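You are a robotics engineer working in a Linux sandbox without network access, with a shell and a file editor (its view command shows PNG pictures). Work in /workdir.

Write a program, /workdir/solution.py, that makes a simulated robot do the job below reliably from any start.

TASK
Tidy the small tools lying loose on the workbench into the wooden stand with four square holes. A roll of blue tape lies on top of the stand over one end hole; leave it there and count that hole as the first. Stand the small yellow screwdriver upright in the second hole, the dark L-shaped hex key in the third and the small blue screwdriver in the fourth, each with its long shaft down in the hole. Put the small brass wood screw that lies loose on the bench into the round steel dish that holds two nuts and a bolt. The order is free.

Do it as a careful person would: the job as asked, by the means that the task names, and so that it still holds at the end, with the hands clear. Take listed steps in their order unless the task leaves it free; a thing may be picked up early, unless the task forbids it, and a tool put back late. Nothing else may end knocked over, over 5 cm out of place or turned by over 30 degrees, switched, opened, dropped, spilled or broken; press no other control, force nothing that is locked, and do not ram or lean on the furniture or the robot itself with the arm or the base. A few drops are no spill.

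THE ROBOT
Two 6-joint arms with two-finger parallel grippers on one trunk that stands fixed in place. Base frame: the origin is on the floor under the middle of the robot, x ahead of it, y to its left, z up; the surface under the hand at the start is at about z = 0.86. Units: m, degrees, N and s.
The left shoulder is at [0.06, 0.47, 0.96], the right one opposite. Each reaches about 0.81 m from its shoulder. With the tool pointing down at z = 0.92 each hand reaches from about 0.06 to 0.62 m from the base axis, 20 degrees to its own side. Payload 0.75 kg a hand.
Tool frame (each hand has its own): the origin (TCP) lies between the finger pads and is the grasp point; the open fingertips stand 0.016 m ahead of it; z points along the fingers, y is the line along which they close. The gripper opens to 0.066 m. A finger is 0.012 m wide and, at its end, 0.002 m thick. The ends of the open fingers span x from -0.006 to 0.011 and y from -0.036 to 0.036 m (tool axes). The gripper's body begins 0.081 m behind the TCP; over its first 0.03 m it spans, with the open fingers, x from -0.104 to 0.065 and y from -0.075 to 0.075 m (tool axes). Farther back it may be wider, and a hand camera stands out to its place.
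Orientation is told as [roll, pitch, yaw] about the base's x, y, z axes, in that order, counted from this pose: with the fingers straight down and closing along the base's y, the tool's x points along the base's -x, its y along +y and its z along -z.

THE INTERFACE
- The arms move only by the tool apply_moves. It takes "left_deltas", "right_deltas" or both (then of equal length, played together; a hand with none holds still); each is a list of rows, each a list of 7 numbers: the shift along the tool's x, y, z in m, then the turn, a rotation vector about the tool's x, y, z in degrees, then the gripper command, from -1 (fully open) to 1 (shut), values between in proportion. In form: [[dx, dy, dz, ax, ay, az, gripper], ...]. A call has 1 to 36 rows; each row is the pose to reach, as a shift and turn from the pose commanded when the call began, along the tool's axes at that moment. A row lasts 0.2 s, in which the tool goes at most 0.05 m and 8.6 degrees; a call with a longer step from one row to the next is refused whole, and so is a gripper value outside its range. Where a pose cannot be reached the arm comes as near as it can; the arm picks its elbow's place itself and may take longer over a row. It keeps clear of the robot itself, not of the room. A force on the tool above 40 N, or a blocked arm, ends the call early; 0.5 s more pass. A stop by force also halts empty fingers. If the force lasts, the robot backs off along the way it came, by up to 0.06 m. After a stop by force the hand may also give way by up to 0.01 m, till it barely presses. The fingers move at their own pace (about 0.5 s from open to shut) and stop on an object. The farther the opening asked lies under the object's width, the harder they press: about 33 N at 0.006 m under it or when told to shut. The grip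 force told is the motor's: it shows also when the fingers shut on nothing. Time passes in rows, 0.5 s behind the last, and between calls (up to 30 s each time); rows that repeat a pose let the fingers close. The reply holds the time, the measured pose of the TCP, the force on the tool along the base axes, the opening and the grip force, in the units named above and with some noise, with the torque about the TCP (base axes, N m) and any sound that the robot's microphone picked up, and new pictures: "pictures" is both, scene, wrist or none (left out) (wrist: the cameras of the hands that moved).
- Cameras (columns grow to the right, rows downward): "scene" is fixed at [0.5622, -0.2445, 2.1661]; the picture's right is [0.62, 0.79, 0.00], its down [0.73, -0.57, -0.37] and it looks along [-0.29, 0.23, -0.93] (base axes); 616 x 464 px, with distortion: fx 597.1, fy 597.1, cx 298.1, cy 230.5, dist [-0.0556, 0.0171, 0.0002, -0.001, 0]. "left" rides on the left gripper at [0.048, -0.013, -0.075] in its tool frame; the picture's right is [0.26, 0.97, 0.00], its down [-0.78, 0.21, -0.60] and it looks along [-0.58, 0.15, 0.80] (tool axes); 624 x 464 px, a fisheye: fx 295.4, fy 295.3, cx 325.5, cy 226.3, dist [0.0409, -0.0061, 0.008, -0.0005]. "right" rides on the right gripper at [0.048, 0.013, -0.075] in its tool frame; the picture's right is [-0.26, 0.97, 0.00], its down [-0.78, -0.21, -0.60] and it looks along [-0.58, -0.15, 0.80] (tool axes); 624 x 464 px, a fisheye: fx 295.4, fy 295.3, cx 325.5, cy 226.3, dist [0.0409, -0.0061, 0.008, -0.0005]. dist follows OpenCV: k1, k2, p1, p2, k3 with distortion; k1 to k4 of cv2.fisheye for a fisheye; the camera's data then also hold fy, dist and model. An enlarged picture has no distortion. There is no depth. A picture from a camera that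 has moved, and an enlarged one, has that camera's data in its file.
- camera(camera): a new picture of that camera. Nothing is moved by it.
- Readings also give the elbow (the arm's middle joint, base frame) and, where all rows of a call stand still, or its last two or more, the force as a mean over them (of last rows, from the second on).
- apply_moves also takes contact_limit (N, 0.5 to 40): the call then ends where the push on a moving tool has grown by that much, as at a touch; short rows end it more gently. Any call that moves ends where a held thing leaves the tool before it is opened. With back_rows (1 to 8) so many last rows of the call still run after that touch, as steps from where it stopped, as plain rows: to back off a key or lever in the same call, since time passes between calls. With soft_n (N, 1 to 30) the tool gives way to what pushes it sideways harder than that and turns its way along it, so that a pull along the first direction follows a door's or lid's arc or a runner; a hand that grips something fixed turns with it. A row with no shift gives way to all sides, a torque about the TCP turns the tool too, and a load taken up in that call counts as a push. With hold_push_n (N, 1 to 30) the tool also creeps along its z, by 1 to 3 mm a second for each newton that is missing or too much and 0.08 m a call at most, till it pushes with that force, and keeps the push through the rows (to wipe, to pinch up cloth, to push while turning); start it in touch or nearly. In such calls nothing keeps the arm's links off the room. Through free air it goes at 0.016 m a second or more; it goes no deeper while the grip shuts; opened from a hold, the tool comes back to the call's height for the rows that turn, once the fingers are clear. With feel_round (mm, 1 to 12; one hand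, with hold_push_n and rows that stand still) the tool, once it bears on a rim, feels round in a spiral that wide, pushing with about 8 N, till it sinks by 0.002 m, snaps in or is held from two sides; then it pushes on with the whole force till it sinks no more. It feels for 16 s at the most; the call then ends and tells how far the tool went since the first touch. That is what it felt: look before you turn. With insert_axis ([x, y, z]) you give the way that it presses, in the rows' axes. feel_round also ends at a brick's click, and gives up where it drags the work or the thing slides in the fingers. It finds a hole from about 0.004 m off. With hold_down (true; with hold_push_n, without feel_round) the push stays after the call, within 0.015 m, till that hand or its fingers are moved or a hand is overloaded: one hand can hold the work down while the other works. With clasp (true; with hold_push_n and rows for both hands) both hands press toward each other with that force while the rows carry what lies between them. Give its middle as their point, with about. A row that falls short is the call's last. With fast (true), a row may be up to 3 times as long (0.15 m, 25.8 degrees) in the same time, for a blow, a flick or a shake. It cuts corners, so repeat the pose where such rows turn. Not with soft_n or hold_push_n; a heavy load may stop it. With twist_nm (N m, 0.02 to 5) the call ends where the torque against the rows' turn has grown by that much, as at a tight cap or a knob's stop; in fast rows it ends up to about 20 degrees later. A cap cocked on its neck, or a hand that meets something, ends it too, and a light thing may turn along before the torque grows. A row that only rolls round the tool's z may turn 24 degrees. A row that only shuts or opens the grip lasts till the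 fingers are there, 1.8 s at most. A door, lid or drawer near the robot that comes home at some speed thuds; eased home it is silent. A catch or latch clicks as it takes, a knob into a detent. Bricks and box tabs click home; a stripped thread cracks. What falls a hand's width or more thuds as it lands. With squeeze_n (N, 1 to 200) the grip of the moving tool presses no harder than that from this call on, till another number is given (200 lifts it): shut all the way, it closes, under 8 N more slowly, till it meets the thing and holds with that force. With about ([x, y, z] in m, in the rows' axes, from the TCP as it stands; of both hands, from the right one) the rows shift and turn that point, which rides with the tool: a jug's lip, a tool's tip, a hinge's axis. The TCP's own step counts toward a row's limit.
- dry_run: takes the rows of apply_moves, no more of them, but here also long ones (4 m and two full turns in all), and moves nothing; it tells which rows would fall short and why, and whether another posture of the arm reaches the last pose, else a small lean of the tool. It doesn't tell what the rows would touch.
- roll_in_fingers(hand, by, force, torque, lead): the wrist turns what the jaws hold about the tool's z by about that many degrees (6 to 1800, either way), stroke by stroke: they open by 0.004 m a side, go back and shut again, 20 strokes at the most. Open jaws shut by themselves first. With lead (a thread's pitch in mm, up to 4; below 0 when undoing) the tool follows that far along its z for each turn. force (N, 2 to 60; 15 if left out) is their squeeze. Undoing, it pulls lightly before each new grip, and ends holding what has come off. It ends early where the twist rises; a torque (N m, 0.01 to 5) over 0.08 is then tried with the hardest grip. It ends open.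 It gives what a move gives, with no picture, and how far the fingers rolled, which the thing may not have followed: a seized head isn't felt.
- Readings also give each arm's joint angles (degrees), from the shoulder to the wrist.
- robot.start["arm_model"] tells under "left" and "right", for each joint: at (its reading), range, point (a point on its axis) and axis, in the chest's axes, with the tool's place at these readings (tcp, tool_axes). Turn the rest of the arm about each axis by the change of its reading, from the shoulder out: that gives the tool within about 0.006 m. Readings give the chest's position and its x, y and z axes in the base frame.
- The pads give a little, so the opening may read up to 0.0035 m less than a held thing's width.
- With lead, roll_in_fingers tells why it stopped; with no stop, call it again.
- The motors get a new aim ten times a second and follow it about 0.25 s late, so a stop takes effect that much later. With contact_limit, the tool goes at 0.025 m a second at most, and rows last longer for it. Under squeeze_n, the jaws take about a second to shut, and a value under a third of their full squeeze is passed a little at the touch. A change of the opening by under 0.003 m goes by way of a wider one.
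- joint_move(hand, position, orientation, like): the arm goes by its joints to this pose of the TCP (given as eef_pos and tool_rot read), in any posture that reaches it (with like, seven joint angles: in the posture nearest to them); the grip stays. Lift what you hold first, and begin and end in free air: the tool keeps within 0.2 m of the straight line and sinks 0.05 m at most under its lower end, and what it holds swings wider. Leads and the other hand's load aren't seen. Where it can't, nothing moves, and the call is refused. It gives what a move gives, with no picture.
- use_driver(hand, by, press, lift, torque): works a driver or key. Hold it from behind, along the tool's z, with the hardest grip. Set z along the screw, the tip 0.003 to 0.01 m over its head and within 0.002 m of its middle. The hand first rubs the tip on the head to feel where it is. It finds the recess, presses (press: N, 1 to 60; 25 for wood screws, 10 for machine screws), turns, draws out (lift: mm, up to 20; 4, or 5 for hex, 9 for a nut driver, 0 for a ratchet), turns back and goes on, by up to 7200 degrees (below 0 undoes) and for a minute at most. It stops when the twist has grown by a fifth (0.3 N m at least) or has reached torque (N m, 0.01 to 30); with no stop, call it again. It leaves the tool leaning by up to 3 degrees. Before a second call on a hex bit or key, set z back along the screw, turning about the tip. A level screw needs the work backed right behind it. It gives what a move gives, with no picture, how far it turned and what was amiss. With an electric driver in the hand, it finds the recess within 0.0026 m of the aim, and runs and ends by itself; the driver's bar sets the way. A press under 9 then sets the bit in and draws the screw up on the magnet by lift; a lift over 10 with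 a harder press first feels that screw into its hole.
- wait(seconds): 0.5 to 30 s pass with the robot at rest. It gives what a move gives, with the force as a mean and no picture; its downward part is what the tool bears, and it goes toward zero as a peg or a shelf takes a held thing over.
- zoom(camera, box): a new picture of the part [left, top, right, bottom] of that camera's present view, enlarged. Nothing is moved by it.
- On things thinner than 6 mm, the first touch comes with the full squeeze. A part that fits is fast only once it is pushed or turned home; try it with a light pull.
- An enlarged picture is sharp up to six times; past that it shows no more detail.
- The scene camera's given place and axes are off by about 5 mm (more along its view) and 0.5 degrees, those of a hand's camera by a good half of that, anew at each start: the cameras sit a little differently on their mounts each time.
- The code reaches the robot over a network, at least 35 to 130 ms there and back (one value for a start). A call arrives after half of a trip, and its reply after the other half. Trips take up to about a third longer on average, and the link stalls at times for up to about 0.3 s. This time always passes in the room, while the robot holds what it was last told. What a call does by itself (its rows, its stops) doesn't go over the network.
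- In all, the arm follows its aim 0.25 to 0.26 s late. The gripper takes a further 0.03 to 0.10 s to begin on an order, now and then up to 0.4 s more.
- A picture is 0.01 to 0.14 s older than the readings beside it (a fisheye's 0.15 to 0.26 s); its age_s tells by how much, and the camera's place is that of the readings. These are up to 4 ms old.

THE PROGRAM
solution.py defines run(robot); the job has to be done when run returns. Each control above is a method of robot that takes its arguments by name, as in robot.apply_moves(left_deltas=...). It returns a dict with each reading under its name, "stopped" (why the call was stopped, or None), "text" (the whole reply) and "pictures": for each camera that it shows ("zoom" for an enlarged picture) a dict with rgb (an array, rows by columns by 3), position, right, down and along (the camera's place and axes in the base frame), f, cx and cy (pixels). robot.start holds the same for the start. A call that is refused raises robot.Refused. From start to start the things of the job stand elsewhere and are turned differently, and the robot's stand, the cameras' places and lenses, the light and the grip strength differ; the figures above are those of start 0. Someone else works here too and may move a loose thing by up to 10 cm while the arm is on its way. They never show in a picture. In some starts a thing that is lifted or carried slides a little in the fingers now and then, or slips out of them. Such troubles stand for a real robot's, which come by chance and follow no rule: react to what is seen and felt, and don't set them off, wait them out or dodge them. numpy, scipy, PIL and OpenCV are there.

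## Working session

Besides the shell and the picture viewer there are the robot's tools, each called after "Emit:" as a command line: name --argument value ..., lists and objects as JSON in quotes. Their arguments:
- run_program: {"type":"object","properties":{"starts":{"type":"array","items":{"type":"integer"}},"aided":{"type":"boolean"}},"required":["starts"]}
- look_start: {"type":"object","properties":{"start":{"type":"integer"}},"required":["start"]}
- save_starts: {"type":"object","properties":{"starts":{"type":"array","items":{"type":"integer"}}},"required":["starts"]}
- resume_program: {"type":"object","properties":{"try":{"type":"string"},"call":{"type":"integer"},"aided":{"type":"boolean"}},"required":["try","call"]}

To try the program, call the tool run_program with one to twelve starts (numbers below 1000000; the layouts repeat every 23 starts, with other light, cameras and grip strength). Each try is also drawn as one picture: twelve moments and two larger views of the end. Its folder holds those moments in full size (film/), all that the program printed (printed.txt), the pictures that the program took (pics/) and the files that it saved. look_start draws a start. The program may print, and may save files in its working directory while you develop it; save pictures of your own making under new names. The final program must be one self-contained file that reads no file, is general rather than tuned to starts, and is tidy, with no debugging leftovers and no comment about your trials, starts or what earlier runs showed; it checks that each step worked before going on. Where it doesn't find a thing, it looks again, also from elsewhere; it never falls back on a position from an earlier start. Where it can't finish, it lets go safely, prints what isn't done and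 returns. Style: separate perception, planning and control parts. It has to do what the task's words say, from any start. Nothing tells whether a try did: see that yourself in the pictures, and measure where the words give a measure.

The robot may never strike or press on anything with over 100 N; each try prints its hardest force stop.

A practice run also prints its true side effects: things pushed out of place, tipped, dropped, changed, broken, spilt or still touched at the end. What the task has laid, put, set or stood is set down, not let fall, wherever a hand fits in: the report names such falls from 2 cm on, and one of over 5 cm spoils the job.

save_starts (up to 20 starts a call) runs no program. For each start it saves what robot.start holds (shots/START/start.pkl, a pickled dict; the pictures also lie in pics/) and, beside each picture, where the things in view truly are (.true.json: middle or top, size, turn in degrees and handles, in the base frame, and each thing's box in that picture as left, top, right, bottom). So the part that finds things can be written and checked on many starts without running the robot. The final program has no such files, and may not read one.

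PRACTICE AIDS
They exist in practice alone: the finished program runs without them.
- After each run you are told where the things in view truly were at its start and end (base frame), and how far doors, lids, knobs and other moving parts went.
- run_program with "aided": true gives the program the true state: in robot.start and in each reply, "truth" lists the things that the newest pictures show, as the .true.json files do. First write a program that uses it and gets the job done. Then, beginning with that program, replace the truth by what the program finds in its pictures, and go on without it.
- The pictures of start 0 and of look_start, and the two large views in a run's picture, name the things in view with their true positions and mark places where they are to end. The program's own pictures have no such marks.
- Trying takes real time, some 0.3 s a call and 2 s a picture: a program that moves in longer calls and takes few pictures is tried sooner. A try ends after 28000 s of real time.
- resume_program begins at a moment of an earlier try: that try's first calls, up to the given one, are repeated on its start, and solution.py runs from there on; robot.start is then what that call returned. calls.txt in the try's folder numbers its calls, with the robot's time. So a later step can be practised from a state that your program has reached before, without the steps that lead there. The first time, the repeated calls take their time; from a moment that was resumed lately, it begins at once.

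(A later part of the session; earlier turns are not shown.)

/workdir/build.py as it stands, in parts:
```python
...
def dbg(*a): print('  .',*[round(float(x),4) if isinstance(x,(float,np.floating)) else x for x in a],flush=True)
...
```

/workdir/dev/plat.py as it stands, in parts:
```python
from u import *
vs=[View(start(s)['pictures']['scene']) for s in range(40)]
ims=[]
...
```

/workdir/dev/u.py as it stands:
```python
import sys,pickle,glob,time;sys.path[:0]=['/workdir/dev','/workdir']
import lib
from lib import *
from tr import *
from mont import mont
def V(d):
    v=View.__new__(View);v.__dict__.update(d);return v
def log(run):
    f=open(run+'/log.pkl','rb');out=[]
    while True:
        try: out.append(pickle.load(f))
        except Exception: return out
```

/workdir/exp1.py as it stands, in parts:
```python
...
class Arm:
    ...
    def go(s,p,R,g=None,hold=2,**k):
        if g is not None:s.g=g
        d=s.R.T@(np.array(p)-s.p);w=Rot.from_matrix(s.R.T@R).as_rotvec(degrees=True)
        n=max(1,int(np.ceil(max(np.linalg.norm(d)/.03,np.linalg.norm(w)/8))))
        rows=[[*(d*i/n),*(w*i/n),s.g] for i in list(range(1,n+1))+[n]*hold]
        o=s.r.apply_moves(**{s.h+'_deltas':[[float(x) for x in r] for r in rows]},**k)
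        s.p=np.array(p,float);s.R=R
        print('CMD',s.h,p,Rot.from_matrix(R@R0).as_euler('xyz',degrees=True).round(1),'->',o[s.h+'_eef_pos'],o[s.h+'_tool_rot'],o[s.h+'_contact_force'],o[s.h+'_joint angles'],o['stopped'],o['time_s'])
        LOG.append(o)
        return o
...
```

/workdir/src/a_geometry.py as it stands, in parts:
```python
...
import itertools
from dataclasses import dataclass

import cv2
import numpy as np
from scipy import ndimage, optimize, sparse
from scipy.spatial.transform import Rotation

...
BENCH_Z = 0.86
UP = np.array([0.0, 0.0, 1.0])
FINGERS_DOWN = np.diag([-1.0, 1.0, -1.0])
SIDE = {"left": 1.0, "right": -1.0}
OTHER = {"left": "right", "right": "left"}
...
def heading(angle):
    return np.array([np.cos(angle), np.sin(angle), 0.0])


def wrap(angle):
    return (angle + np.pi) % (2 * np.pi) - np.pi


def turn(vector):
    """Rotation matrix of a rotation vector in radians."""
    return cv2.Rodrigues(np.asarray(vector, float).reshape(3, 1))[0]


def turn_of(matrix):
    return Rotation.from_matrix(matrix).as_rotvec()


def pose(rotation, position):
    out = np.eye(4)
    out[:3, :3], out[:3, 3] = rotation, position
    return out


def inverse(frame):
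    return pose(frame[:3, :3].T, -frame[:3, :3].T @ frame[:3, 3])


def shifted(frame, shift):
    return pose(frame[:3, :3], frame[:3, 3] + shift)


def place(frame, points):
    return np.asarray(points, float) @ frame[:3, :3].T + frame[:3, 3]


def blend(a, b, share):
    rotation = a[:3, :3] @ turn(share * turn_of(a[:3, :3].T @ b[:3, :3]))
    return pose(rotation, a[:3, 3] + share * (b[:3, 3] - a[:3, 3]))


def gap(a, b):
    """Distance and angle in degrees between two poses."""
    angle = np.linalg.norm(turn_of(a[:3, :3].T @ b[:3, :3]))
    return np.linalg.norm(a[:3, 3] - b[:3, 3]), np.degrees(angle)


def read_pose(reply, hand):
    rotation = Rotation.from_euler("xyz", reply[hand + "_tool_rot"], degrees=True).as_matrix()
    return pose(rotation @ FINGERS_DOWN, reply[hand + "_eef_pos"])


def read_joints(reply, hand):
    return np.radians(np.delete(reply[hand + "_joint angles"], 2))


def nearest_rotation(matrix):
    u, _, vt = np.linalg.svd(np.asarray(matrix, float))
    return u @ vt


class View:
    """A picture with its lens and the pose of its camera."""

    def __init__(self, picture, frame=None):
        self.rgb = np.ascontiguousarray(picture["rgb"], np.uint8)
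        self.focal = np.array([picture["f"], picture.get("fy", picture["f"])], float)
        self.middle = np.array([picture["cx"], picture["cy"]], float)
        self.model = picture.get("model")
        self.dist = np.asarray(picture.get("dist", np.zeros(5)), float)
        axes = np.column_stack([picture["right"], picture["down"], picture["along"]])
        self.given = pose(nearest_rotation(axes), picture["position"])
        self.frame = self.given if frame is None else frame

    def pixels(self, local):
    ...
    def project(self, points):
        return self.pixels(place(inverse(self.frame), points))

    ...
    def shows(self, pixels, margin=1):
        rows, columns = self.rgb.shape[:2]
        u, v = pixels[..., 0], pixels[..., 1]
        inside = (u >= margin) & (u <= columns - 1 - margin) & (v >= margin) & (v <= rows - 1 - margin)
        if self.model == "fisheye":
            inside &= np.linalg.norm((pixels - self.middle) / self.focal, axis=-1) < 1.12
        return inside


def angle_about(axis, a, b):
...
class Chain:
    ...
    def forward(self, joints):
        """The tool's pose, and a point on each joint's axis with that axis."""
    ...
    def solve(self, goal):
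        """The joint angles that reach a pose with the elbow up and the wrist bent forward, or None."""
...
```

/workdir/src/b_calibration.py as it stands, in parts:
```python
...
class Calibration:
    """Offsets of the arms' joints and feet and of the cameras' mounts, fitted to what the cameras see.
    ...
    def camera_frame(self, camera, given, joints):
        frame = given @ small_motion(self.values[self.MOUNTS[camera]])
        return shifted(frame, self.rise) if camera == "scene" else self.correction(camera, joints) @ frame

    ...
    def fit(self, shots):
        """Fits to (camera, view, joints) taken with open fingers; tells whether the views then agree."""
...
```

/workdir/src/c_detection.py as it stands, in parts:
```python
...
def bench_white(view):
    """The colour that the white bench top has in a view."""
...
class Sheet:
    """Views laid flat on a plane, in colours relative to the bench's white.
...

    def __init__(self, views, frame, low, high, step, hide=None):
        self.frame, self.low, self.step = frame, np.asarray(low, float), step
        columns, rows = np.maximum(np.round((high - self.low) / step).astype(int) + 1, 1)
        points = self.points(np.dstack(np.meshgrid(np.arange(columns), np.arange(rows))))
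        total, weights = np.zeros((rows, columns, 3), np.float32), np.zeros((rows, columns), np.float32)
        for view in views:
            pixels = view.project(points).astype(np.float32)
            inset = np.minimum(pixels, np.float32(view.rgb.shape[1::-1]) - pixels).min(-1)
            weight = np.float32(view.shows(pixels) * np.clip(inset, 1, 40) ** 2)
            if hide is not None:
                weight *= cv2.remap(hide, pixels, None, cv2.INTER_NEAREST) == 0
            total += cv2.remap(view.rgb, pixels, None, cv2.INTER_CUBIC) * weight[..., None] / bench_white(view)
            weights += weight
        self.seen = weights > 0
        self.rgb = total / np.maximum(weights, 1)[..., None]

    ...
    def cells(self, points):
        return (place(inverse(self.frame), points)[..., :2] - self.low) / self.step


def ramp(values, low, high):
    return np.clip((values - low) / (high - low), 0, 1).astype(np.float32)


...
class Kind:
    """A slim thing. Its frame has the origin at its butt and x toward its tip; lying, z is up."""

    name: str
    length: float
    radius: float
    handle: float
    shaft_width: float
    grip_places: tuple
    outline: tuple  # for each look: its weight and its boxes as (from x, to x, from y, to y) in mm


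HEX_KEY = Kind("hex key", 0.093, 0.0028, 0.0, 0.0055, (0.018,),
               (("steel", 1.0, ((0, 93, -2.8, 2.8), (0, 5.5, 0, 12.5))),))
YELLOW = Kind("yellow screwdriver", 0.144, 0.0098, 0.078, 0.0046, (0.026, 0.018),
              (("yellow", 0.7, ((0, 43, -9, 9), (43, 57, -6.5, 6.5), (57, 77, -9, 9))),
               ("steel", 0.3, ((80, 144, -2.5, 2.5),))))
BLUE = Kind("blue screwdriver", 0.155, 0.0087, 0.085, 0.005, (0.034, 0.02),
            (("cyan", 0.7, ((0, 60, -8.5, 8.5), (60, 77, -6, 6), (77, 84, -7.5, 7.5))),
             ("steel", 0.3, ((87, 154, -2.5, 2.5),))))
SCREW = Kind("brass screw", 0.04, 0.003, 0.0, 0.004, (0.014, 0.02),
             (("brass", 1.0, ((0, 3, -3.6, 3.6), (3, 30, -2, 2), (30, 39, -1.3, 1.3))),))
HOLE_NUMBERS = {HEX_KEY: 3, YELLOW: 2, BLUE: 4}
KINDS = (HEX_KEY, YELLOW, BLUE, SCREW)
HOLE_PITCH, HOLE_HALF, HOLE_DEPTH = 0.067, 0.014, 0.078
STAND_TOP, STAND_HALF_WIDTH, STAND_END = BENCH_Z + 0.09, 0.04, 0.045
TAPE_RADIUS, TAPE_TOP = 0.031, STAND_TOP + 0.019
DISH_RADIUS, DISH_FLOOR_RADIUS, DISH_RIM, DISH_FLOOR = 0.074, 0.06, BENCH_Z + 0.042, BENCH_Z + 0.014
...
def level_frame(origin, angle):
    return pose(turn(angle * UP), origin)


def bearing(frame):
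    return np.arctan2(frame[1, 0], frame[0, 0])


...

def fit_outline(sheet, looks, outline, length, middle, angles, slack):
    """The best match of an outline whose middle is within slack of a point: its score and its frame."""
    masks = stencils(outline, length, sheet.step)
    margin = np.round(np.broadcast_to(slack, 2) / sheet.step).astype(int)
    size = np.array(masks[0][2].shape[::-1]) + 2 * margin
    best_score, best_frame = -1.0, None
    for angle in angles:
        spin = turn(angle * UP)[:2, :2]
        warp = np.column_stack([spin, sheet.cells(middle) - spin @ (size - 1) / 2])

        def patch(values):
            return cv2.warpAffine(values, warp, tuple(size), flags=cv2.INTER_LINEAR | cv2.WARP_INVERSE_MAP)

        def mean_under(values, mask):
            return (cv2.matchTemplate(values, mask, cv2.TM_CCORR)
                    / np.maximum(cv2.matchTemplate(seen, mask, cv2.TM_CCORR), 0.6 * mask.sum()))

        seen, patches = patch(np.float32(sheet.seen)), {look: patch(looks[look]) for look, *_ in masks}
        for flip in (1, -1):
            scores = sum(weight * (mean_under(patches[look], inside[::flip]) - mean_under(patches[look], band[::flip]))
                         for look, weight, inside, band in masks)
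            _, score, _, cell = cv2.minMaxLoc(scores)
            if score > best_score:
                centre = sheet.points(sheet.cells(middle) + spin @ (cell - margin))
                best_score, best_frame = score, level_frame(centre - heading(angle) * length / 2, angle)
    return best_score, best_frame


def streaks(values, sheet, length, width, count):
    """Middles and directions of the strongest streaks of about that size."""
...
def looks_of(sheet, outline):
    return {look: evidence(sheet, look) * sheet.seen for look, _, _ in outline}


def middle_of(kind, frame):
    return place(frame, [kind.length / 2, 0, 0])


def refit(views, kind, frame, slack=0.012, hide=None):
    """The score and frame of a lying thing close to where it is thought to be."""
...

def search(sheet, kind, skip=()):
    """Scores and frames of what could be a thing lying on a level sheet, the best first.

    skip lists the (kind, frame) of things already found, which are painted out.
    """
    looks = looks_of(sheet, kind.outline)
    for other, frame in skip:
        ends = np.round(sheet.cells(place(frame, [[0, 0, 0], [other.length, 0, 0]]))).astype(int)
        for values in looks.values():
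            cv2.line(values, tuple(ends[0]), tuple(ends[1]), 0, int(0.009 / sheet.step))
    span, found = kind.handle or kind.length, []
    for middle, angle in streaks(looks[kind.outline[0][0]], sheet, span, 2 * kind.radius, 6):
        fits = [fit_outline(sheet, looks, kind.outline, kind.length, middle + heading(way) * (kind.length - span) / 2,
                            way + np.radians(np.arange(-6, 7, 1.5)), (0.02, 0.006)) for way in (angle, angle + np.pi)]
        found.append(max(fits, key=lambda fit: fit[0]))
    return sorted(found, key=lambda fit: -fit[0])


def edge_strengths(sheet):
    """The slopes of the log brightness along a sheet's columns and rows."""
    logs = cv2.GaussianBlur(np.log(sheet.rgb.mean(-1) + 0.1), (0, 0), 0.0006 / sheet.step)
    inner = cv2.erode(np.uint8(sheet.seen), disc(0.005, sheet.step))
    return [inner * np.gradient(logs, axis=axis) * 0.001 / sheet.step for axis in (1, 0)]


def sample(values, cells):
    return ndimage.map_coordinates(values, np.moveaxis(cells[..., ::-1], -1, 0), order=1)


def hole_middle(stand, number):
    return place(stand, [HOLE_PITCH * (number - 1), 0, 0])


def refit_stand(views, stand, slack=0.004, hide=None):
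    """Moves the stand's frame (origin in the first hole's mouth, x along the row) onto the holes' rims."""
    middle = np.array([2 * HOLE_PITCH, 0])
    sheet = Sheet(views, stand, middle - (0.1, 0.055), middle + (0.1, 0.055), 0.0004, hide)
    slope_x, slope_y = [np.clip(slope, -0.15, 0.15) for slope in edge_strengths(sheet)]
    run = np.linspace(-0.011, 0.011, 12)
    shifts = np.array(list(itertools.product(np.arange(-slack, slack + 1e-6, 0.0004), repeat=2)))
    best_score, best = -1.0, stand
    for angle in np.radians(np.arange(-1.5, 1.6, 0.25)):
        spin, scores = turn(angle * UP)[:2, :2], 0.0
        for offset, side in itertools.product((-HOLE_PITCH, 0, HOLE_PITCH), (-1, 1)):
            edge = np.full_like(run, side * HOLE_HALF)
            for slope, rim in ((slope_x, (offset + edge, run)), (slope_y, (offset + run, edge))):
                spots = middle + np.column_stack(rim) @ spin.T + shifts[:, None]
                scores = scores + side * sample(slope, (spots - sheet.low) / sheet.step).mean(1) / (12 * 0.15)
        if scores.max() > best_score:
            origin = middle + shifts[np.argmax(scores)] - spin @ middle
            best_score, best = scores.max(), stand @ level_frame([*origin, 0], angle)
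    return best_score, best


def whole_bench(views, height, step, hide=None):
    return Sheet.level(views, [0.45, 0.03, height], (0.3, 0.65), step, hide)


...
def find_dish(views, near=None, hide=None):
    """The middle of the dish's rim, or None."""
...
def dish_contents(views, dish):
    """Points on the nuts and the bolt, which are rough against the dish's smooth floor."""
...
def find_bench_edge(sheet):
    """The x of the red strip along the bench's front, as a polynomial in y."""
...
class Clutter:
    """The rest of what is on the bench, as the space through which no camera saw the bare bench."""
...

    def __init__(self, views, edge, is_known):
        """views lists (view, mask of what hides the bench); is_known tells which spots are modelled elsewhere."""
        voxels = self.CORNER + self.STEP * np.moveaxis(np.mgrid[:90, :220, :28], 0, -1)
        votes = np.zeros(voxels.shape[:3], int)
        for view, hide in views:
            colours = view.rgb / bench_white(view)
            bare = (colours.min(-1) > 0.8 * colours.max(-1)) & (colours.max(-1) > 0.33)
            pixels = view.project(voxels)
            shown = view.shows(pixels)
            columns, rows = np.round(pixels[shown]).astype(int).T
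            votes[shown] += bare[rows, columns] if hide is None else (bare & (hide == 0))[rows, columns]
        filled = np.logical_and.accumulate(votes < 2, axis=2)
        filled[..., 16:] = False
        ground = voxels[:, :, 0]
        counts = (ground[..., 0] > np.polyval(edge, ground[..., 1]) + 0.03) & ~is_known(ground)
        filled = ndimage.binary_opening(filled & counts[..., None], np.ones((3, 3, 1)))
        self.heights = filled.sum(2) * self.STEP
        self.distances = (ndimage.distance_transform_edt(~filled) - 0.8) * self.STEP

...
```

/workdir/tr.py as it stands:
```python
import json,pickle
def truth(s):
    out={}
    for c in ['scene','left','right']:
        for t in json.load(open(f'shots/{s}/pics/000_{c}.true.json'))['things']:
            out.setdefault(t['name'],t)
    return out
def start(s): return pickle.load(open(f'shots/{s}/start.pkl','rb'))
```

View /tmp/m0.png

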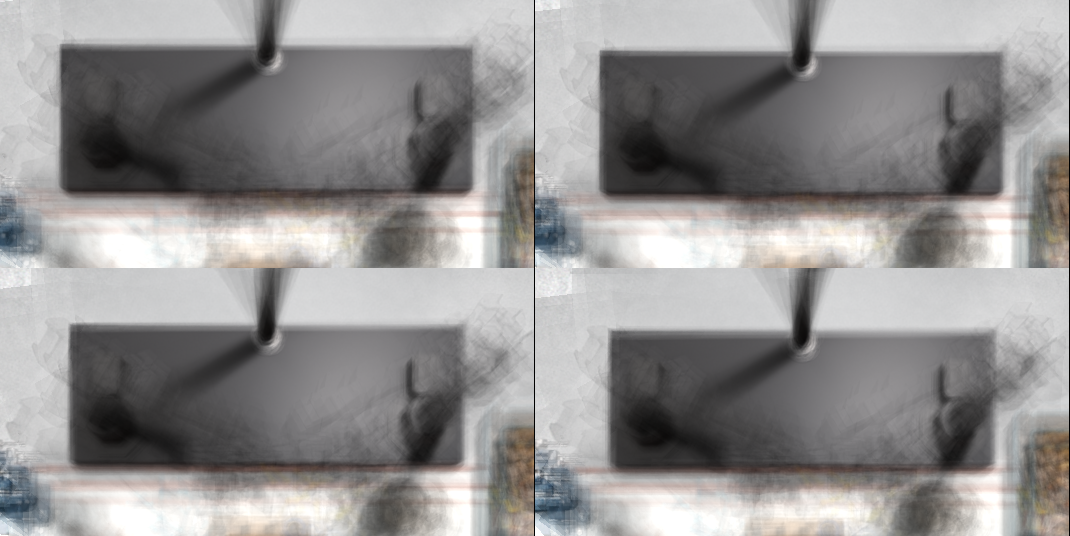

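```bash
cd /workdir && python - <<'E'
import re
p='src/a_geometry.py';s=open(p).read()
s=s.replace("from scipy import ndimage, optimize, sparse\n","from scipy import ndimage, sparse\nfrom scipy.spatial.distance import cdist\n")
s=s.replace("from dataclasses import dataclass\n","from dataclasses import dataclass, field\nfrom functools import lru_cache\n")
s=s.replace('''    def __init__(self, picture, frame=None):
        self.rgb = np.ascontiguousarray(picture["rgb"], np.uint8)
''','''    def __init__(self, picture):
        self.rgb = np.ascontiguousarray(picture["rgb"], np.uint8)
        self.hidden = np.zeros(self.rgb.shape[:2], np.uint8)
''')
s=s.replace('''        self.given = pose(nearest_rotation(axes), picture["position"])
        self.frame = self.given if frame is None else frame
''','''        self.frame = self.given = pose(nearest_rotation(axes), picture["position"])

    def hide(self, points):
        """Marks the part of the picture that a convex body covers."""
        local = place(inverse(self.frame), points)
        pixels = np.clip(self.pixels(local[local[:, 2] > 0.005]), -1e4, 1e4)
        if len(pixels) > 2:
            cv2.fillConvexPoly(self.hidden, cv2.convexHull(np.int32(pixels)), 1)
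''')
s=s.replace('''            inside &= np.linalg.norm((pixels - self.middle) / self.focal, axis=-1) < 1.12
        return inside
''','''            inside &= np.linalg.norm((pixels - self.middle) / self.focal, axis=-1) < 1.12
        inside[inside] = self.hidden[v[inside].astype(int), u[inside].astype(int)] == 0
        return inside
''')
s+='''

def solid(sections, spacing):
    """Points that fill a body given by its cross sections (z, from x, to x, from y, to y)."""
    def spread(low, high):
        return np.linspace(low, high, int(np.max(np.abs(np.subtract(high, low))) / spacing) + 2)

    return np.array([(x, y, z) for one, other in zip(sections, sections[1:]) for z, x0, x1, y0, y1 in spread(one, other)
                     for x in spread(x0, x1) for y in spread(y0, y1)])


FULL_OPENING = 0.066
FINGER = solid([(0.016, -0.002, 0.01, 0, 0.003), (-0.048, -0.03, 0.03, 0, 0.029), (-0.075, -0.025, 0.025, 0, 0.029)],
               0.012)
PALM = np.vstack([solid([(front, *section), (back, *section)], 0.02) for front, back, *section in (
    (-0.075, -0.102, -0.025, 0.022, -0.076, 0.076), (-0.1, -0.135, -0.06, 0.045, -0.02, 0.02),
    (-0.093, -0.137, -0.11, -0.06, -0.022, 0.022), (-0.072, -0.1, 0.035, 0.066, -0.03, 0.03))])


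def fingers(opening):
    """The points of either finger in the tool's frame."""
    return [(FINGER + [0, opening / 2, 0]) * [1, side, 1] for side in (-1, 1)]


def attitude(yaw, pitch, roll):
    """The tool's axes when it is turned by so many degrees from fingers down; pitch raises them forward."""
    return Rotation.from_euler("xyz", [roll, -pitch, yaw], degrees=True).as_matrix() @ FINGERS_DOWN
'''
open(p,'w').write(s)

p='src/c_detection.py';s=open(p).read()
s=s.replace('''            if hide is not None:
                weight *= cv2.remap(hide, pixels, None, cv2.INTER_NEAREST) == 0
''','')
s=s.replace(", hide=None","").replace(", hide)",")")
s=s.replace("slope_x, slope_y = [np.clip(slope, -0.15, 0.15) for slope in edge_strengths(sheet)]","slope_x, slope_y = [slope / np.hypot(slope, 0.3) for slope in edge_strengths(sheet)]").replace(".mean(1) / (12 * 0.15)",".mean(1) / 12")
a=s.index('def search(');b=s.index('def edge_strengths')
s=s[:a]+'''def is_bare(colours):
    """Where colours are those of the bench top, lit or shaded."""
    return (colours.min(-1) > 0.8 * colours.max(-1)) & (colours.max(-1) > 0.33)


def bareness_round(sheet, bare, kind, frame):
    """The share of bare bench along either side of a thing."""
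    along = np.linspace(-0.005, kind.length + 0.005, 30)
    sides = [[(x, side * (kind.radius + away), 0) for x in along for away in (0.005, 0.008, 0.011)] for side in (-1, 1)]
    return sample(bare, sheet.cells(place(frame, sides))).mean(1)


def find_lying(views, kinds, edge):
    """The frames of those of the things that are seen lying on the bench."""
    sheet, found = whole_bench(views, BENCH_Z + 0.004, 0.0008), {}
    rows, columns = sheet.seen.shape
    x, y, _ = np.moveaxis(sheet.points(np.dstack(np.meshgrid(np.arange(columns), np.arange(rows)))), -1, 0)
    inland = x - np.polyval(edge, y)
    bare = np.float32(np.where(inland < 0.02, inland > -0.01, is_bare(sheet.rgb)))
    free = ramp(cv2.blur(bare, (75, 75)), 0.1, 0.25) * (inland > -0.02)
    for kind in sorted(kinds, key=lambda kind: -kind.length):
        looks = {look: values * free for look, values in looks_of(sheet, kind.outline).items()}
        span, fits = kind.handle or kind.length, []
        for middle, angle in streaks(looks[kind.outline[0][0]], sheet, span, 2 * kind.radius, 6):
            for way in (angle, angle + np.pi):
                score, frame = fit_outline(sheet, looks, kind.outline, kind.length,
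                                           middle + heading(way) * (kind.length - span) / 2,
                                           way + np.radians(np.arange(-6, 7, 1.5)), (0.02, 0.006))
                fits.append((score * (0.3 + 0.7 * ramp(bareness_round(sheet, bare, kind, frame), 0.1, 0.7).mean()),
                             frame))
        score, frame = max(fits, key=lambda fit: fit[0], default=(0, None))
        dbg("search", kind.name, np.sort(np.array([f[0] for f in fits]).reshape(-1, 2).max(1))[::-1].round(2))
        if score > 0.45:
            _, found[kind] = refit(views, kind, shifted(frame, (BENCH_Z + kind.radius - frame[2, 3]) * UP))
            dbg("found", _, middle_of(kind, found[kind]), np.degrees(bearing(found[kind])))
            for reach, width in ((kind.length, 0.009), (kind.handle, 2 * kind.radius + 0.008)):
                ends = np.round(sheet.cells(place(frame, [[0, 0, 0], [reach, 0, 0]]))).astype(int)
                cv2.line(free, tuple(ends[0]), tuple(ends[1]), 0, int(width / sheet.step))
    return found


'''+s[b:]
a=s.index('    def __init__(self, views, edge, is_known)');b=s.index('        filled = np.logical_and')
s=s[:a]+'''    def __init__(self, views, edge, is_known):
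        """is_known tells which spots on the bench belong to things that are modelled elsewhere."""
        voxels = self.CORNER + self.STEP * np.moveaxis(np.mgrid[:90, :220, :28], 0, -1)
        votes = np.zeros(voxels.shape[:3], int)
        for view in views:
            pixels = view.project(voxels)
            shown = view.shows(pixels)
            columns, rows = np.round(pixels[shown]).astype(int).T
            votes[shown] += is_bare(view.rgb / bench_white(view))[rows, columns]
'''+s[b:]
s+='''

def pivoted(kind, frame, grip, angle, shift):
    """A held thing's frame after it has turned about the place where it is gripped and slid between the pads."""
    pivot = pose(np.eye(3), [grip, 0, 0])
    return frame @ pivot @ pose(turn([0, -angle, 0]), shift) @ inverse(pivot)


def refit_held(view, kind, frame, grip):
    """The score and frame of a thing in the fingers, seen from the side.

    The pads keep it in the plane of its x and z, in which it can have turned and slid.
    """
    side = frame @ pose(turn([np.pi / 2, 0, 0]), [grip, 0, 0])
    sheet = Sheet([view], side, (-0.07, -0.11), (0.18, 0.11), 0.0004)
    angles, shifts, slide, score = np.radians(np.arange(-45, 45.1, 0.25)), np.arange(-15, 16) * 0.0004, 0.0, None
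    if kind.handle:
        outline = kind.outline[:1]
        looks, middle = looks_of(sheet, outline), place(frame, [kind.handle / 2, 0, 0])
        score, centre, angle = match_outline(sheet, looks, outline, kind.handle, middle, angles[::12], (0.025, 0.025))
        score, centre, angle = match_outline(sheet, looks, outline, kind.handle, centre,
                                             angle + np.radians(np.arange(-2.5, 2.6, 0.5)), 0.004)
        along, across, _ = turn(-angle * UP) @ place(inverse(side), centre)
        slide = along - (kind.handle / 2 - grip)
        dbg("handle", score, np.degrees(angle), slide, across)
        angles, shifts = angle + np.radians(np.arange(-3, 3.1, 0.25)), across + np.arange(-6, 7) * 0.0004
    slope_x, slope_y = edge_strengths(sheet)
    run = np.arange(max(kind.handle - grip + 0.004, 0.014), kind.length - grip - 0.008, 0.001) + slide
    flanks = np.arange(-2, 3) * 0.0004 + np.array([[-0.5], [0.5]]) * kind.shaft_width * slant(view, side)
    scores = []
    for angle in angles:
        spots = (run[:, None] * heading(angle)[:2]
                 + (shifts[:, None, None] + flanks)[..., None, None] * heading(angle + np.pi / 2)[:2])
        x, y = [sample(slope, (spots - sheet.low) / sheet.step) for slope in (slope_x, slope_y)]
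        across, along = y * np.cos(angle) - x * np.sin(angle), x * np.cos(angle) + y * np.sin(angle)
        edges = ((np.abs(across) - np.abs(along)) / (np.hypot(x, y) + 0.05)).mean(-1).max(-1)
        scores.append((edges.min(-1) + edges.mean(-1)) / 2)
    best, shift = np.unravel_index(np.argmax(scores), np.shape(scores))
    dbg("shaft", np.max(scores), np.degrees(angles[best]), shifts[shift])
    moved = side @ pose(turn(angles[best] * UP), [0, 0, 0]) @ pose(np.eye(3), [slide, shifts[shift], 0])
    return np.max(scores) if score is None else score, moved @ inverse(side) @ frame


def slant(view, plane):
    """By how much a rod along a plane's x looks wider when its picture is laid on that plane."""
    _, y, z = place(inverse(plane), view.frame[:3, 3])
    return np.hypot(y, z) / abs(z)


@dataclass
class Scene:
    """What is known of the bench."""

    stand: np.ndarray
    dish: np.ndarray
    edge: np.ndarray
    clutter: Clutter = None
    lying: dict = field(default_factory=dict)
    stowed: set = field(default_factory=set)
'''
a=s.index('def pivoted');b=s.index('def refit_held');s=s[:a]+s[b:]
s=s.replace('''def fit_outline(sheet, looks, outline, length, middle, angles, slack):
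    """The best match of an outline whose middle is within slack of a point: its score and its frame."""''','''def match_outline(sheet, looks, outline, length, middle, angles, slack):
    """The best match of an outline whose middle is within slack of a point: its score, middle and angle."""''')
s=s.replace("    best_score, best_frame = -1.0, None\n    for angle in angles:\n        spin = turn(angle * UP)[:2, :2]\n        warp","    best = -np.inf, middle, 0.0\n    for angle in angles:\n        spin = turn(angle * UP)[:2, :2]\n        warp")
s=s.replace('''            if score > best_score:
                centre = sheet.points(sheet.cells(middle) + spin @ (cell - margin))
                best_score, best_frame = score, level_frame(centre - heading(angle) * length / 2, angle)
    return best_score, best_frame
''','''            if score > best[0]:
                best = score, sheet.points(sheet.cells(middle) + spin @ (cell - margin)), angle
    return best


def fit_outline(sheet, looks, outline, length, middle, angles, slack):
    """The score and the frame of the best match on a level sheet."""
    score, middle, angle = match_outline(sheet, looks, outline, length, middle, angles, slack)
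    return score, level_frame(middle - heading(angle) * length / 2, angle)
''')
open(p,'w').write(s)
E
cat > src/e_planning.py <<'E'


# ======================================================================================
# Planning
# ======================================================================================

HOVER, LIFT, ENTRY = 0.045, 0.06, 0.025
BACK_OFF = pose(np.eye(3), [0, 0, -0.05])
PAD = np.array([0.004, 0.0, 0.011])


@dataclass
class Grasp:
    """A way to hold a thing: held is its frame in the tool's frame, grip the distance of the pads from its butt."""

    hand: str
    kind: Kind
    held: np.ndarray
    grip: float
    opening: float
    cost: float = 0.0

    def tool(self, frame):
        """The tool's pose when the thing has this frame."""
        return frame @ inverse(self.held)

    def load(self):
        """The held thing as spheres in the tool's frame."""
        centres, radii = spheres_of(self.kind)
        return place(self.held, centres), radii


def spheres_of(kind):
    along = np.linspace(kind.radius / 2, kind.length - 0.002, int(kind.length / 0.006))
    radii = np.where(along < max(kind.handle, 0.004), kind.radius, kind.shaft_width / 2)
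    return np.outer(along, [1, 0, 0]), radii


def make_grasp(hand, kind, grip, tilt, way, lean, opening):
    """Fingers that tilt toward the tip and lean to a side, with their ends just at the bench."""
    rotation = turn([np.radians(lean), 0, 0]) @ attitude(0, tilt, 0) @ np.diag([way, way, 1])
    half = kind.radius + 0.003
    ends = np.array([(x, y, 0.016) for x in (-0.002, 0.01) for y in (-half, half)]) @ rotation.T
    height = (0.002 if kind.handle else 0.0) - kind.radius - ends[:, 2].min()
    position = [grip - (rotation @ PAD)[0], -height * np.tan(np.radians(lean)), height]
    return Grasp(hand, kind, inverse(pose(rotation, position)), grip, opening)


def upright(kind, tip, azimuth):
    """The frame of a thing that hangs tip down from a hand that points along the azimuth."""
    return pose(np.column_stack([-UP, np.cross(heading(azimuth), UP), -heading(azimuth)]), tip + kind.length * UP)


def deepest(grasp, mouth, azimuth):
    """How far the tip goes into a hole before it is at the bottom or the fingers are at the stand."""
    tool = grasp.tool(upright(grasp.kind, mouth, azimuth))
    return min(HOLE_DEPTH - 0.001, place(tool, FINGER)[:, 2].min() - mouth[2] - 0.0025)


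def block_distance(*excesses):
    """The distance from a box or a cylinder, given by how far points lie beyond each of its bounds."""
    excesses = np.array(excesses)
    return np.linalg.norm(np.maximum(excesses, 0), axis=0) + np.minimum(excesses.max(0), 0)


def post_distance(points, middle, radius, top):
    return block_distance(np.linalg.norm(points[:, :2] - middle[:2], axis=1) - radius, points[:, 2] - top)


def fixture_distance(scene, points, into_dish=False):
    """The distance of points from the stand with all that is on it, and from the dish."""
    x, y, z = place(inverse(scene.stand), points).T
    distances = [block_distance(np.abs(x - 1.5 * HOLE_PITCH) - 1.5 * HOLE_PITCH - STAND_END,
                                np.abs(y) - STAND_HALF_WIDTH, z),
                 post_distance(points, scene.stand[:3, 3], TAPE_RADIUS, TAPE_TOP)]
    distances += [post_distance(points, hole_middle(scene.stand, number), 0.028,
                                STAND_TOP - HOLE_DEPTH + kind.length + 0.002)
                  for kind, number in HOLE_NUMBERS.items() if kind in scene.stowed]
    if scene.dish is not None and into_dish:
        radius = np.linalg.norm(points[:, :2] - scene.dish[:2], axis=1)
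        distances.append(block_distance(radius - DISH_RADIUS, DISH_FLOOR_RADIUS - radius, points[:, 2] - DISH_RIM))
    elif scene.dish is not None:
        distances.append(post_distance(points, scene.dish, DISH_RADIUS + 0.002, DISH_RIM))
    return np.min(distances, axis=0)


@lru_cache(maxsize=None)
def hand_spheres(opening):
    ends = np.vstack(fingers(opening))
    return np.vstack([ends, PALM]), np.concatenate([np.full(len(ends), 0.001), np.full(len(PALM), 0.005)])


class Planner:
    """Finds grasps, postures and routes that the arms can reach and that keep clear of the scene."""

    def __init__(self, chains, scene):
        self.chains, self.scene = chains, scene

    def reach(self, hand, tool):
        """Joint angles for a pose, away from the limits and from a stretched elbow or wrist, or None."""
        joints = self.chains[hand].solve(tool)
        if joints is None or joints[2] < np.radians(22) or joints[4] < np.radians(18):
            return None
        low, high = self.chains[hand].limits.T
        return joints if np.all((joints > low + 0.06) & (joints < high - 0.06)) else None

    def body(self, hand, joints, opening, load=None):
        """An arm with its hand and what that holds, as centres and radii of spheres."""
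        tool, points, _ = self.chains[hand].forward(joints)
        parts = [hand_spheres(round(opening, 3))] + ([load] if load else [])
        parts = [(place(tool, centres), radii) for centres, radii in parts]
        for start, end, count in ((points[1], points[2], 8), (points[2], points[4], 9),
                                  (points[4], place(tool, [0, 0, -0.14]), 2)):
            parts.append((np.linspace(start, end, count + 1)[1:], np.full(count, 0.05)))
        return np.vstack([part[0] for part in parts]), np.concatenate([part[1] for part in parts])

    def distance(self, points, ignore=None, into_dish=False):
        """The distance of points from all that stands or lies on the bench."""
        if self.scene is None:
            return points[:, 2] - TAPE_TOP
        distances = [fixture_distance(self.scene, points, into_dish), self.scene.clutter.distance(points)]
        for kind, frame in self.scene.lying.items():
            if kind is not ignore:
                x, y, z = place(inverse(frame), points).T
                distances.append(block_distance(np.abs(x - kind.length / 2) - kind.length / 2,
                                                np.hypot(y, z) - kind.radius))
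        return np.min(distances, axis=0)

    def clearance(self, hand, joints, opening, load=None, other=None, touching=False, **options):
        """The least gap between an arm and the scene, the arms' feet and the other arm's spheres."""
        centres, radii = self.body(hand, joints, opening, load)
        gaps = [self.distance(centres, **options) - radii]
        over_bench = centres[:, 2] - radii - BENCH_Z
        gaps.append(over_bench[2 * len(FINGER):2 * len(FINGER) + len(PALM)] if touching else over_bench)
        gaps += [post_distance(centres[radii < 0.05], chain.points[1], 0.075, 1.02) for chain in self.chains.values()]
        if other is not None:
            mine, theirs = radii > 0.001, other[1] > 0.001
            mine[::7] = theirs[::7] = True
            gaps.append(cdist(centres[mine], other[0][theirs]) - radii[mine, None] - other[1][theirs] - 0.02)
        return min(each.min() for each in gaps)

    def along(self, hand, poses, opening, **options):
        """The least clearance on straight lines through poses; very low if the arm cannot follow them."""
        route = [self.reach(hand, tool) for tool in poses]
        if any(joints is None for joints in route) or np.abs(np.diff(route, axis=0)).max(initial=0) > 1.2:
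            return -1.0
        route += [(one + other) / 2 for one, other in zip(route, route[1:])]
        return min(self.clearance(hand, joints, opening, **options) for joints in route)

    def route(self, hand, start, goal, opening, **options):
        """Joint angles to pass on the way to a goal, the goal last, or None. The shoulder lifts the arm over things."""
        def gap_at(joints):
            return self.clearance(hand, joints, opening, **options)

        def is_free(one, other, needed):
            count = int(np.abs(other - one).max() / 0.06) + 2
            return all(gap_at(joints) > needed for joints in np.linspace(one, other, count))

        def raised(joints):
            needed, lowest = min(gap_at(joints) - 0.003, 0.01), self.chains[hand].limits[1, 0] + 0.06
            lifts = [joints - np.radians([0, lift, fold, 0, 0, 0])
                     for lift, fold in ((0, 0), (5, 0), (10, 0), (17, 0), (25, 0), (0, 12), (0, 25), (12, 25))]
            return [via for via in lifts if via[1] > lowest and via[2] > 0.25 and is_free(joints, via, needed)]

        ways = sorted(itertools.product(raised(start), raised(goal)),
                      key=lambda way: np.abs(way[0] - start).sum() + np.abs(way[1] - goal).sum())
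        for needed, (first, last) in itertools.product((0.022, 0.008), ways):
            if min(gap_at(first), gap_at(last)) > needed and is_free(first, last, needed):
                return [first, last, goal]
        return None

    def grasps(self, kind, frame, tilts, grips, hands=tuple(SIDE)):
        """The ways to take a lying thing, the best first."""
        found = []
        openings = (0.04, 0.03) if kind.handle else (0.024, 0.015)
        for hand, (rank, grip), tilt, way in itertools.product(hands, enumerate(grips), tilts, (1, -1)):
            for lean, opening in itertools.product((0, -10, 10), openings):
                grasp = make_grasp(hand, kind, grip, tilt, way, lean, opening)
                tool = grasp.tool(frame)
                room = self.along(hand, [tool, shifted(tool, LIFT * UP)], opening, touching=True, ignore=kind)
                if room > 0.003:
                    grasp.cost = (abs(tilt - tilts[0]) / 10 + rank + abs(lean) / 4 + (opening < openings[0])
                                  + 400 * max(0.012 - room, 0) + 0.4 * (way < 0) + self.strain(hand, tool))
                    found.append(grasp)
                if room > 0.01 or room < -0.03:
                    break
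        return sorted(found, key=lambda grasp: grasp.cost)

    def strain(self, hand, tool):
        """A cost for postures near a stretched elbow, a straight wrist or the end of a turn."""
        joints = np.degrees(self.reach(hand, tool))
        return max(50 - joints[2], 0) / 20 + max(40 - joints[4], 0) / 15 + max(abs(joints[5]) - 150, 0) / 15

    def insertion(self, grasp):
        """The cost and the azimuth of the best way to stand a held tool in its hole, or None."""
        mouth, found = hole_middle(self.scene.stand, HOLE_NUMBERS[grasp.kind]), []
        square = wrap(2 * bearing(self.scene.stand) + np.pi) / 2
        for skew in np.radians([0, -12, 12, -24, 24, -36, 36]):
            azimuth = square + skew
            high, low = [grasp.tool(upright(grasp.kind, mouth + height * UP, azimuth))
                         for height in (ENTRY + 0.01, -deepest(grasp, mouth, azimuth))]
            away = shifted(low @ BACK_OFF, 0.02 * UP)
            if self.along(grasp.hand, [high, shifted(low, 0.005 * UP), away], grasp.opening, ignore=grasp.kind) > 0.004:
                found.append((abs(skew) + max(self.strain(grasp.hand, tool) for tool in (high, low)), azimuth))
        return min(found, default=None)

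    def stowing_grasp(self, kind, frame):
        """The best grasp with which a lying thing can go straight to its place, or None."""
        tilts = (0, 10, -10, 20, -20) if kind is SCREW else (30, 24, 18, 36) if kind.handle else (25, 20, 15)
        best = None
        for grasp in self.grasps(kind, frame, tilts, kind.grip_places):
            if best is not None and grasp.cost >= best.cost:
                break
            ending = self.dish_spot(grasp, frame) if kind is SCREW else self.insertion(grasp)
            if ending is not None:
                grasp.cost += ending[0]
                best = grasp if best is None or grasp.cost < best.cost else best
        return best

    def dish_spot(self, grasp, frame, contents=()):
        """The cost and the frame of the best place for the held screw on the dish's floor, or None."""
        spots = []
        for x, y, angle in itertools.product(*[np.arange(-0.036, 0.037, 0.009)] * 2, np.radians(range(0, 360, 20))):
            middle = np.array([self.scene.dish[0] + x, self.scene.dish[1] + y, DISH_FLOOR + SCREW.radius + 0.002])
            spot = level_frame(middle - heading(angle) * SCREW.length / 2, angle)
            covered = place(spot, [[0, 0, 0], [SCREW.length, 0, 0], [0.028, 0, 0], [grasp.grip, 0, 0],
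                                   [grasp.grip, 0.012, 0], [grasp.grip, -0.012, 0]])[:, :2]
            room = DISH_FLOOR_RADIUS - np.linalg.norm(covered - self.scene.dish[:2], axis=1).max()
            if len(contents):
                room = min(room, cdist(covered, contents[:, :2]).min())
            spots.append((300 * max(0.018 - room, 0) + 0.2 * abs(wrap(angle - bearing(frame))), spot))
        for cost, spot in sorted(spots, key=lambda entry: entry[0])[:300]:
            tool = grasp.tool(spot)
            if self.along(grasp.hand, [tool, shifted(tool, LIFT * UP)], 0.016, ignore=SCREW, into_dish=True) > 0.005:
                return cost + self.strain(grasp.hand, tool), spot
        return None

    def restaging(self, kind, frame):
        """A grasp and a free place on the bench from where the thing can then go to its place, or None."""
        grasps = self.grasps(kind, frame, (0, 12, -12, 24, -24), [share * kind.length for share in kind.balance])[:8]
        centres, radii = spheres_of(kind)
        spots = []
        for y, inland, angle in itertools.product(np.arange(-0.39, 0.4, 0.03), (0.06, 0.08, 0.1, 0.13, 0.16),
                                                  np.radians(range(0, 360, 30))):
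            middle = np.array([np.polyval(self.scene.edge, y) + inland, y, frame[2, 3]])
            spot = level_frame(middle - heading(angle) * kind.length / 2, angle)
            points = place(spot, centres)
            room = min((self.distance(points, ignore=kind) - radii).min(),
                       (points[:, 0] - np.polyval(self.scene.edge, points[:, 1])).min())
            if room > 0.02:
                spots.append((np.linalg.norm(middle - middle_of(kind, frame)) + 5 * max(0.06 - room, 0)
                              + 0.03 * abs(wrap(angle - bearing(frame))), spot))
        for _, spot in sorted(spots, key=lambda entry: entry[0])[:150]:
            able = (grasp for grasp in grasps
                    if self.along(grasp.hand, [grasp.tool(spot), shifted(grasp.tool(spot), LIFT * UP)], grasp.opening,
                                  touching=True, ignore=kind) > 0.008)
            grasp = next(able, None)
            onward = grasp and self.stowing_grasp(kind, spot)
            if onward and onward.cost < 2:
                return grasp, spot
        return None

    def lookouts(self, hand, holder, holder_tools, target):
        """Poses, the best first, from which a free hand's camera sees from the side what the other holds at a target."""
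        mount, found = self.mounts[hand], []
        bodies = [self.body(holder, self.reach(holder, tool), 0.03) for tool in holder_tools]
        other = np.vstack([body[0] for body in bodies]), np.concatenate([body[1] for body in bodies])
        for azimuth, (away, rise), pitch in itertools.product(range(30, 121, 15), ((0.26, 0.1), (0.32, 0.12), (0.38, 0.14)),
                                                              (45, 30)):
            yaw = -SIDE[hand] * azimuth
            eye = target - away * heading(np.radians(yaw)) + rise * UP
            rotation = attitude(yaw, pitch, 0)
            tool = pose(rotation, eye - rotation @ mount[:3, 3])
            joints = self.reach(hand, tool)
            facing = abs(heading(np.radians(yaw)) @ holder_tools[0][:3, 1])
            if joints is not None and facing > 0.6 and self.clearance(hand, joints, FULL_OPENING, other=other) > 0.015:
                found.append((5 * (1 - facing) + 5 * away + (45 - pitch) / 30 + self.strain(hand, tool), tool))
        return [tool for _, tool in sorted(found, key=lambda entry: entry[0])]
E
python - <<'E'
p='/workdir/src/e_planning.py';s=open(p).read()
s=s.replace('''    def __init__(self, chains, scene):
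        self.chains, self.scene = chains, scene
''','''    def __init__(self, calibration, scene=None):
        self.chains, self.scene = calibration.chains, scene
        self.mounts = {hand: calibration.mount(hand) for hand in SIDE}
''')
open(p,'w').write(s)
p='/workdir/src/c_detection.py';s=open(p).read()
s=s.replace("    grip_places: tuple\n","    grip_places: tuple  # where it may be held to be put away\n    balance: tuple  # at which shares of its length it may be held to be carried level\n")
s=s.replace("0.0055, (0.018,),","0.0055, (0.018,), (0.45, 0.25, 0.7),").replace("(0.026, 0.018),","(0.026, 0.018), (0.25, 0.45, 0.12),").replace("(0.034, 0.02),","(0.034, 0.02), (0.3, 0.15),").replace("(0.014, 0.02),","(0.016, 0.022), (0.4, 0.55),")
open(p,'w').write(s)
E
cat > src/f_control.py <<'E'


# ======================================================================================
# Control
# ======================================================================================

FRICTION_PLAY = np.radians([0.3, 1.5, 0.65, 0.25, 0.4, 0.3])


class Mishap(Exception):
    """A step did not work as it was meant to."""


def eased(count):
    """Shares of a way, one a row, that start and end slowly."""
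    steps = np.minimum(np.minimum(np.arange(1, count + 1), np.arange(count, 0, -1)) - 0.5, 2.5)
    return np.cumsum(steps) / steps.sum()


class Arm:
    """What one arm was last told, and by how much its soft joints trail behind that."""

    def __init__(self, chain, command):
        self.chain, self.command, self.opening = chain, command, FULL_OPENING
        self.sag = np.radians([0, -0.6, 0, 0, -0.15, 0])

    def joints_at(self, tool, near):
        joints = self.chain.solve(tool)
        return joints if joints is not None and np.abs(joints - near).max() < 0.3 else near

    def commands(self, route, step):
        """Poses to command, a row each, so that the joints pass through the route, which starts where they are."""
        knots = np.concatenate([[0], np.cumsum(np.abs(np.diff(route, axis=0)).max(1) + 1e-6)])
        fine = np.column_stack([np.interp(np.linspace(0, knots[-1], 60), knots, angles) for angles in route.T])
        tools = [self.chain.forward(joints)[0] for joints in fine]
        efforts = [max(np.divide(gap(a, b), (step, 6.0))) + 1e-9 for a, b in zip(tools, tools[1:])]
        spent = np.concatenate([[0], np.cumsum(efforts)])
        shares = eased(int(spent[-1]) + (4 if spent[-1] > 1 else 2)) * spent[-1]
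        rows = np.column_stack([np.interp(shares, spent, angles) for angles in fine.T])
        lead, commands = self.joints_at(self.command, route[0]) - route[0], []
        for before, joints in zip([route[0], *rows], rows):
            way = joints - before
            lead += np.clip(self.sag + np.sign(way) * FRICTION_PLAY / 2 - lead, -8 * np.abs(way), 8 * np.abs(way))
            commands.append(self.chain.forward(joints + lead)[0])
        return commands

    def learn(self, before, goal, after):
        """Notes how the joints that moved have come to rest."""
        way = np.sign(goal - before)
        moved = (after - before) * way > np.radians(0.15)
        sag = self.joints_at(self.command, after) - after - way * FRICTION_PLAY / 2
        self.sag = np.where(moved, np.clip(sag, -0.05, 0.05), self.sag + 0.5 * np.clip(goal - after, -0.005, 0.005))

    def bridged(self, commands):
        """The commands with rows put in where a step would be too long."""
        out = [self.command]
        for goal in commands:
            count = int(max(np.divide(gap(out[-1], goal), (0.048, 7.2)))) + 1
            out += [blend(out[-1], goal, (i + 1) / count) for i in range(count)]
        return out[1:]

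    def row(self, goal):
        step = inverse(self.command) @ goal
        grip = 1 - 2 * self.opening / FULL_OPENING
        return [float(value) for value in (*step[:3, 3], *np.degrees(turn_of(step[:3, :3])), grip)]

    def stop_at(self, now, commands):
        """After a stop the command lies on the rows' way, about as far along as the tool got."""
        way = [self.command] + commands
        along = [blend(a, b, share) for a, b in zip(way, way[1:]) for share in np.linspace(0, 1, 11)]
        nearest = min(along, key=lambda goal: np.hypot(*np.divide(gap(now, goal), (0.001, 1))))
        self.command = nearest if np.all(np.less(gap(now, nearest), (0.02, 4))) else now


class Rig:
    """The robot, moved and read in true poses."""

    def __init__(self, robot):
        self.robot, self.reply = robot, robot.start
        self.calibration = Calibration(robot.start)
        self.arms = {hand: Arm(self.calibration.read_chains[hand], read_pose(robot.start, hand)) for hand in SIDE}

    def joints(self, hand):
        return self.arms[hand].joints_at(read_pose(self.reply, hand), read_joints(self.reply, hand))

    def tool(self, hand):
        return self.calibration.chains[hand].forward(self.joints(hand))[0]

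    def opening(self, hand):
        return self.reply[hand + "_opening"]

    def shot(self, camera, picture):
        """A picture that was just taken, as (camera, view, joints)."""
        joints = None if camera == "scene" else self.joints(camera)
        view = View(picture)
        view.frame = self.calibration.camera_frame(camera, view.given, joints)
        for hand in SIDE:
            for finger in fingers(self.opening(hand)):
                grown = (finger[:, None] + 0.0015 * np.vstack([np.eye(3), -np.eye(3)])).reshape(-1, 3)
                view.hide(place(self.tool(hand), grown))
        return camera, view, joints

    def look(self, camera):
        return self.shot(camera, self.robot.camera(camera=camera)["pictures"][camera])[1]

    def zoom(self, camera, middle, half):
        """A list with an enlarged view of a box in the room, which is empty if the camera does not show that."""
        whole = View(self.robot.start["pictures"][camera])
        whole.frame = (self.calibration.camera_frame(camera, whole.given, None) if camera == "scene"
                       else self.tool(camera) @ self.calibration.mount(camera))
        pixels = whole.project(middle + half * np.array(list(itertools.product((-1, 1), repeat=3))))
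        size = np.array(whole.rgb.shape[1::-1])
        low, high = np.clip(pixels.min(0), 0, size), np.clip(pixels.max(0) + 1, 0, size)
        if (high - low).min() < 16:
            return []
        try:
            reply = self.robot.zoom(camera=camera, box=[int(value) for value in (*low, *high)])
        except self.robot.Refused:
            return []
        return [self.shot(camera, reply["pictures"]["zoom"])[1]]

    def play(self, tracks, **options):
        """Plays the commanded poses of one hand or both; tells whether all were played."""
        tracks = {hand: self.arms[hand].bridged(track) for hand, track in tracks.items()}
        length = max(len(track) for track in tracks.values())
        tracks = {hand: track + track[-1:] * (length - len(track)) for hand, track in tracks.items()}
        done = 0
        while done < length:
            count = min(36, length - done)
            for hand, track in tracks.items():
                angles = [gap(self.arms[hand].command, goal)[1] for goal in track[done:done + count]]
                count = next((i for i, angle in enumerate(angles) if angle > 110), count)
            parts = {hand: track[done:done + count] for hand, track in tracks.items()}
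            rows = {hand + "_deltas": [self.arms[hand].row(goal) for goal in part] for hand, part in parts.items()}
            try:
                self.reply = self.robot.apply_moves(**rows, **options)
            except self.robot.Refused as refusal:
                raise Mishap(f"a move was refused: {refusal}") from refusal
            stopped = self.reply["stopped"] or "out of reach" in self.reply["text"]
            for hand, part in parts.items():
                if stopped:
                    self.arms[hand].stop_at(read_pose(self.reply, hand), part)
                else:
                    self.arms[hand].command = part[-1]
            if stopped:
                dbg("STOP", [l for l in self.reply["text"].split("\n") if not l.startswith(("left_", "right_", "time_s", "chest", "left joints", "right joints"))])
                return False
            done += count
        return True

    def follow(self, routes, step=0.03, **options):
        """Takes the arms through lists of joint angles and lets them come to rest; tells whether nothing stopped them."""
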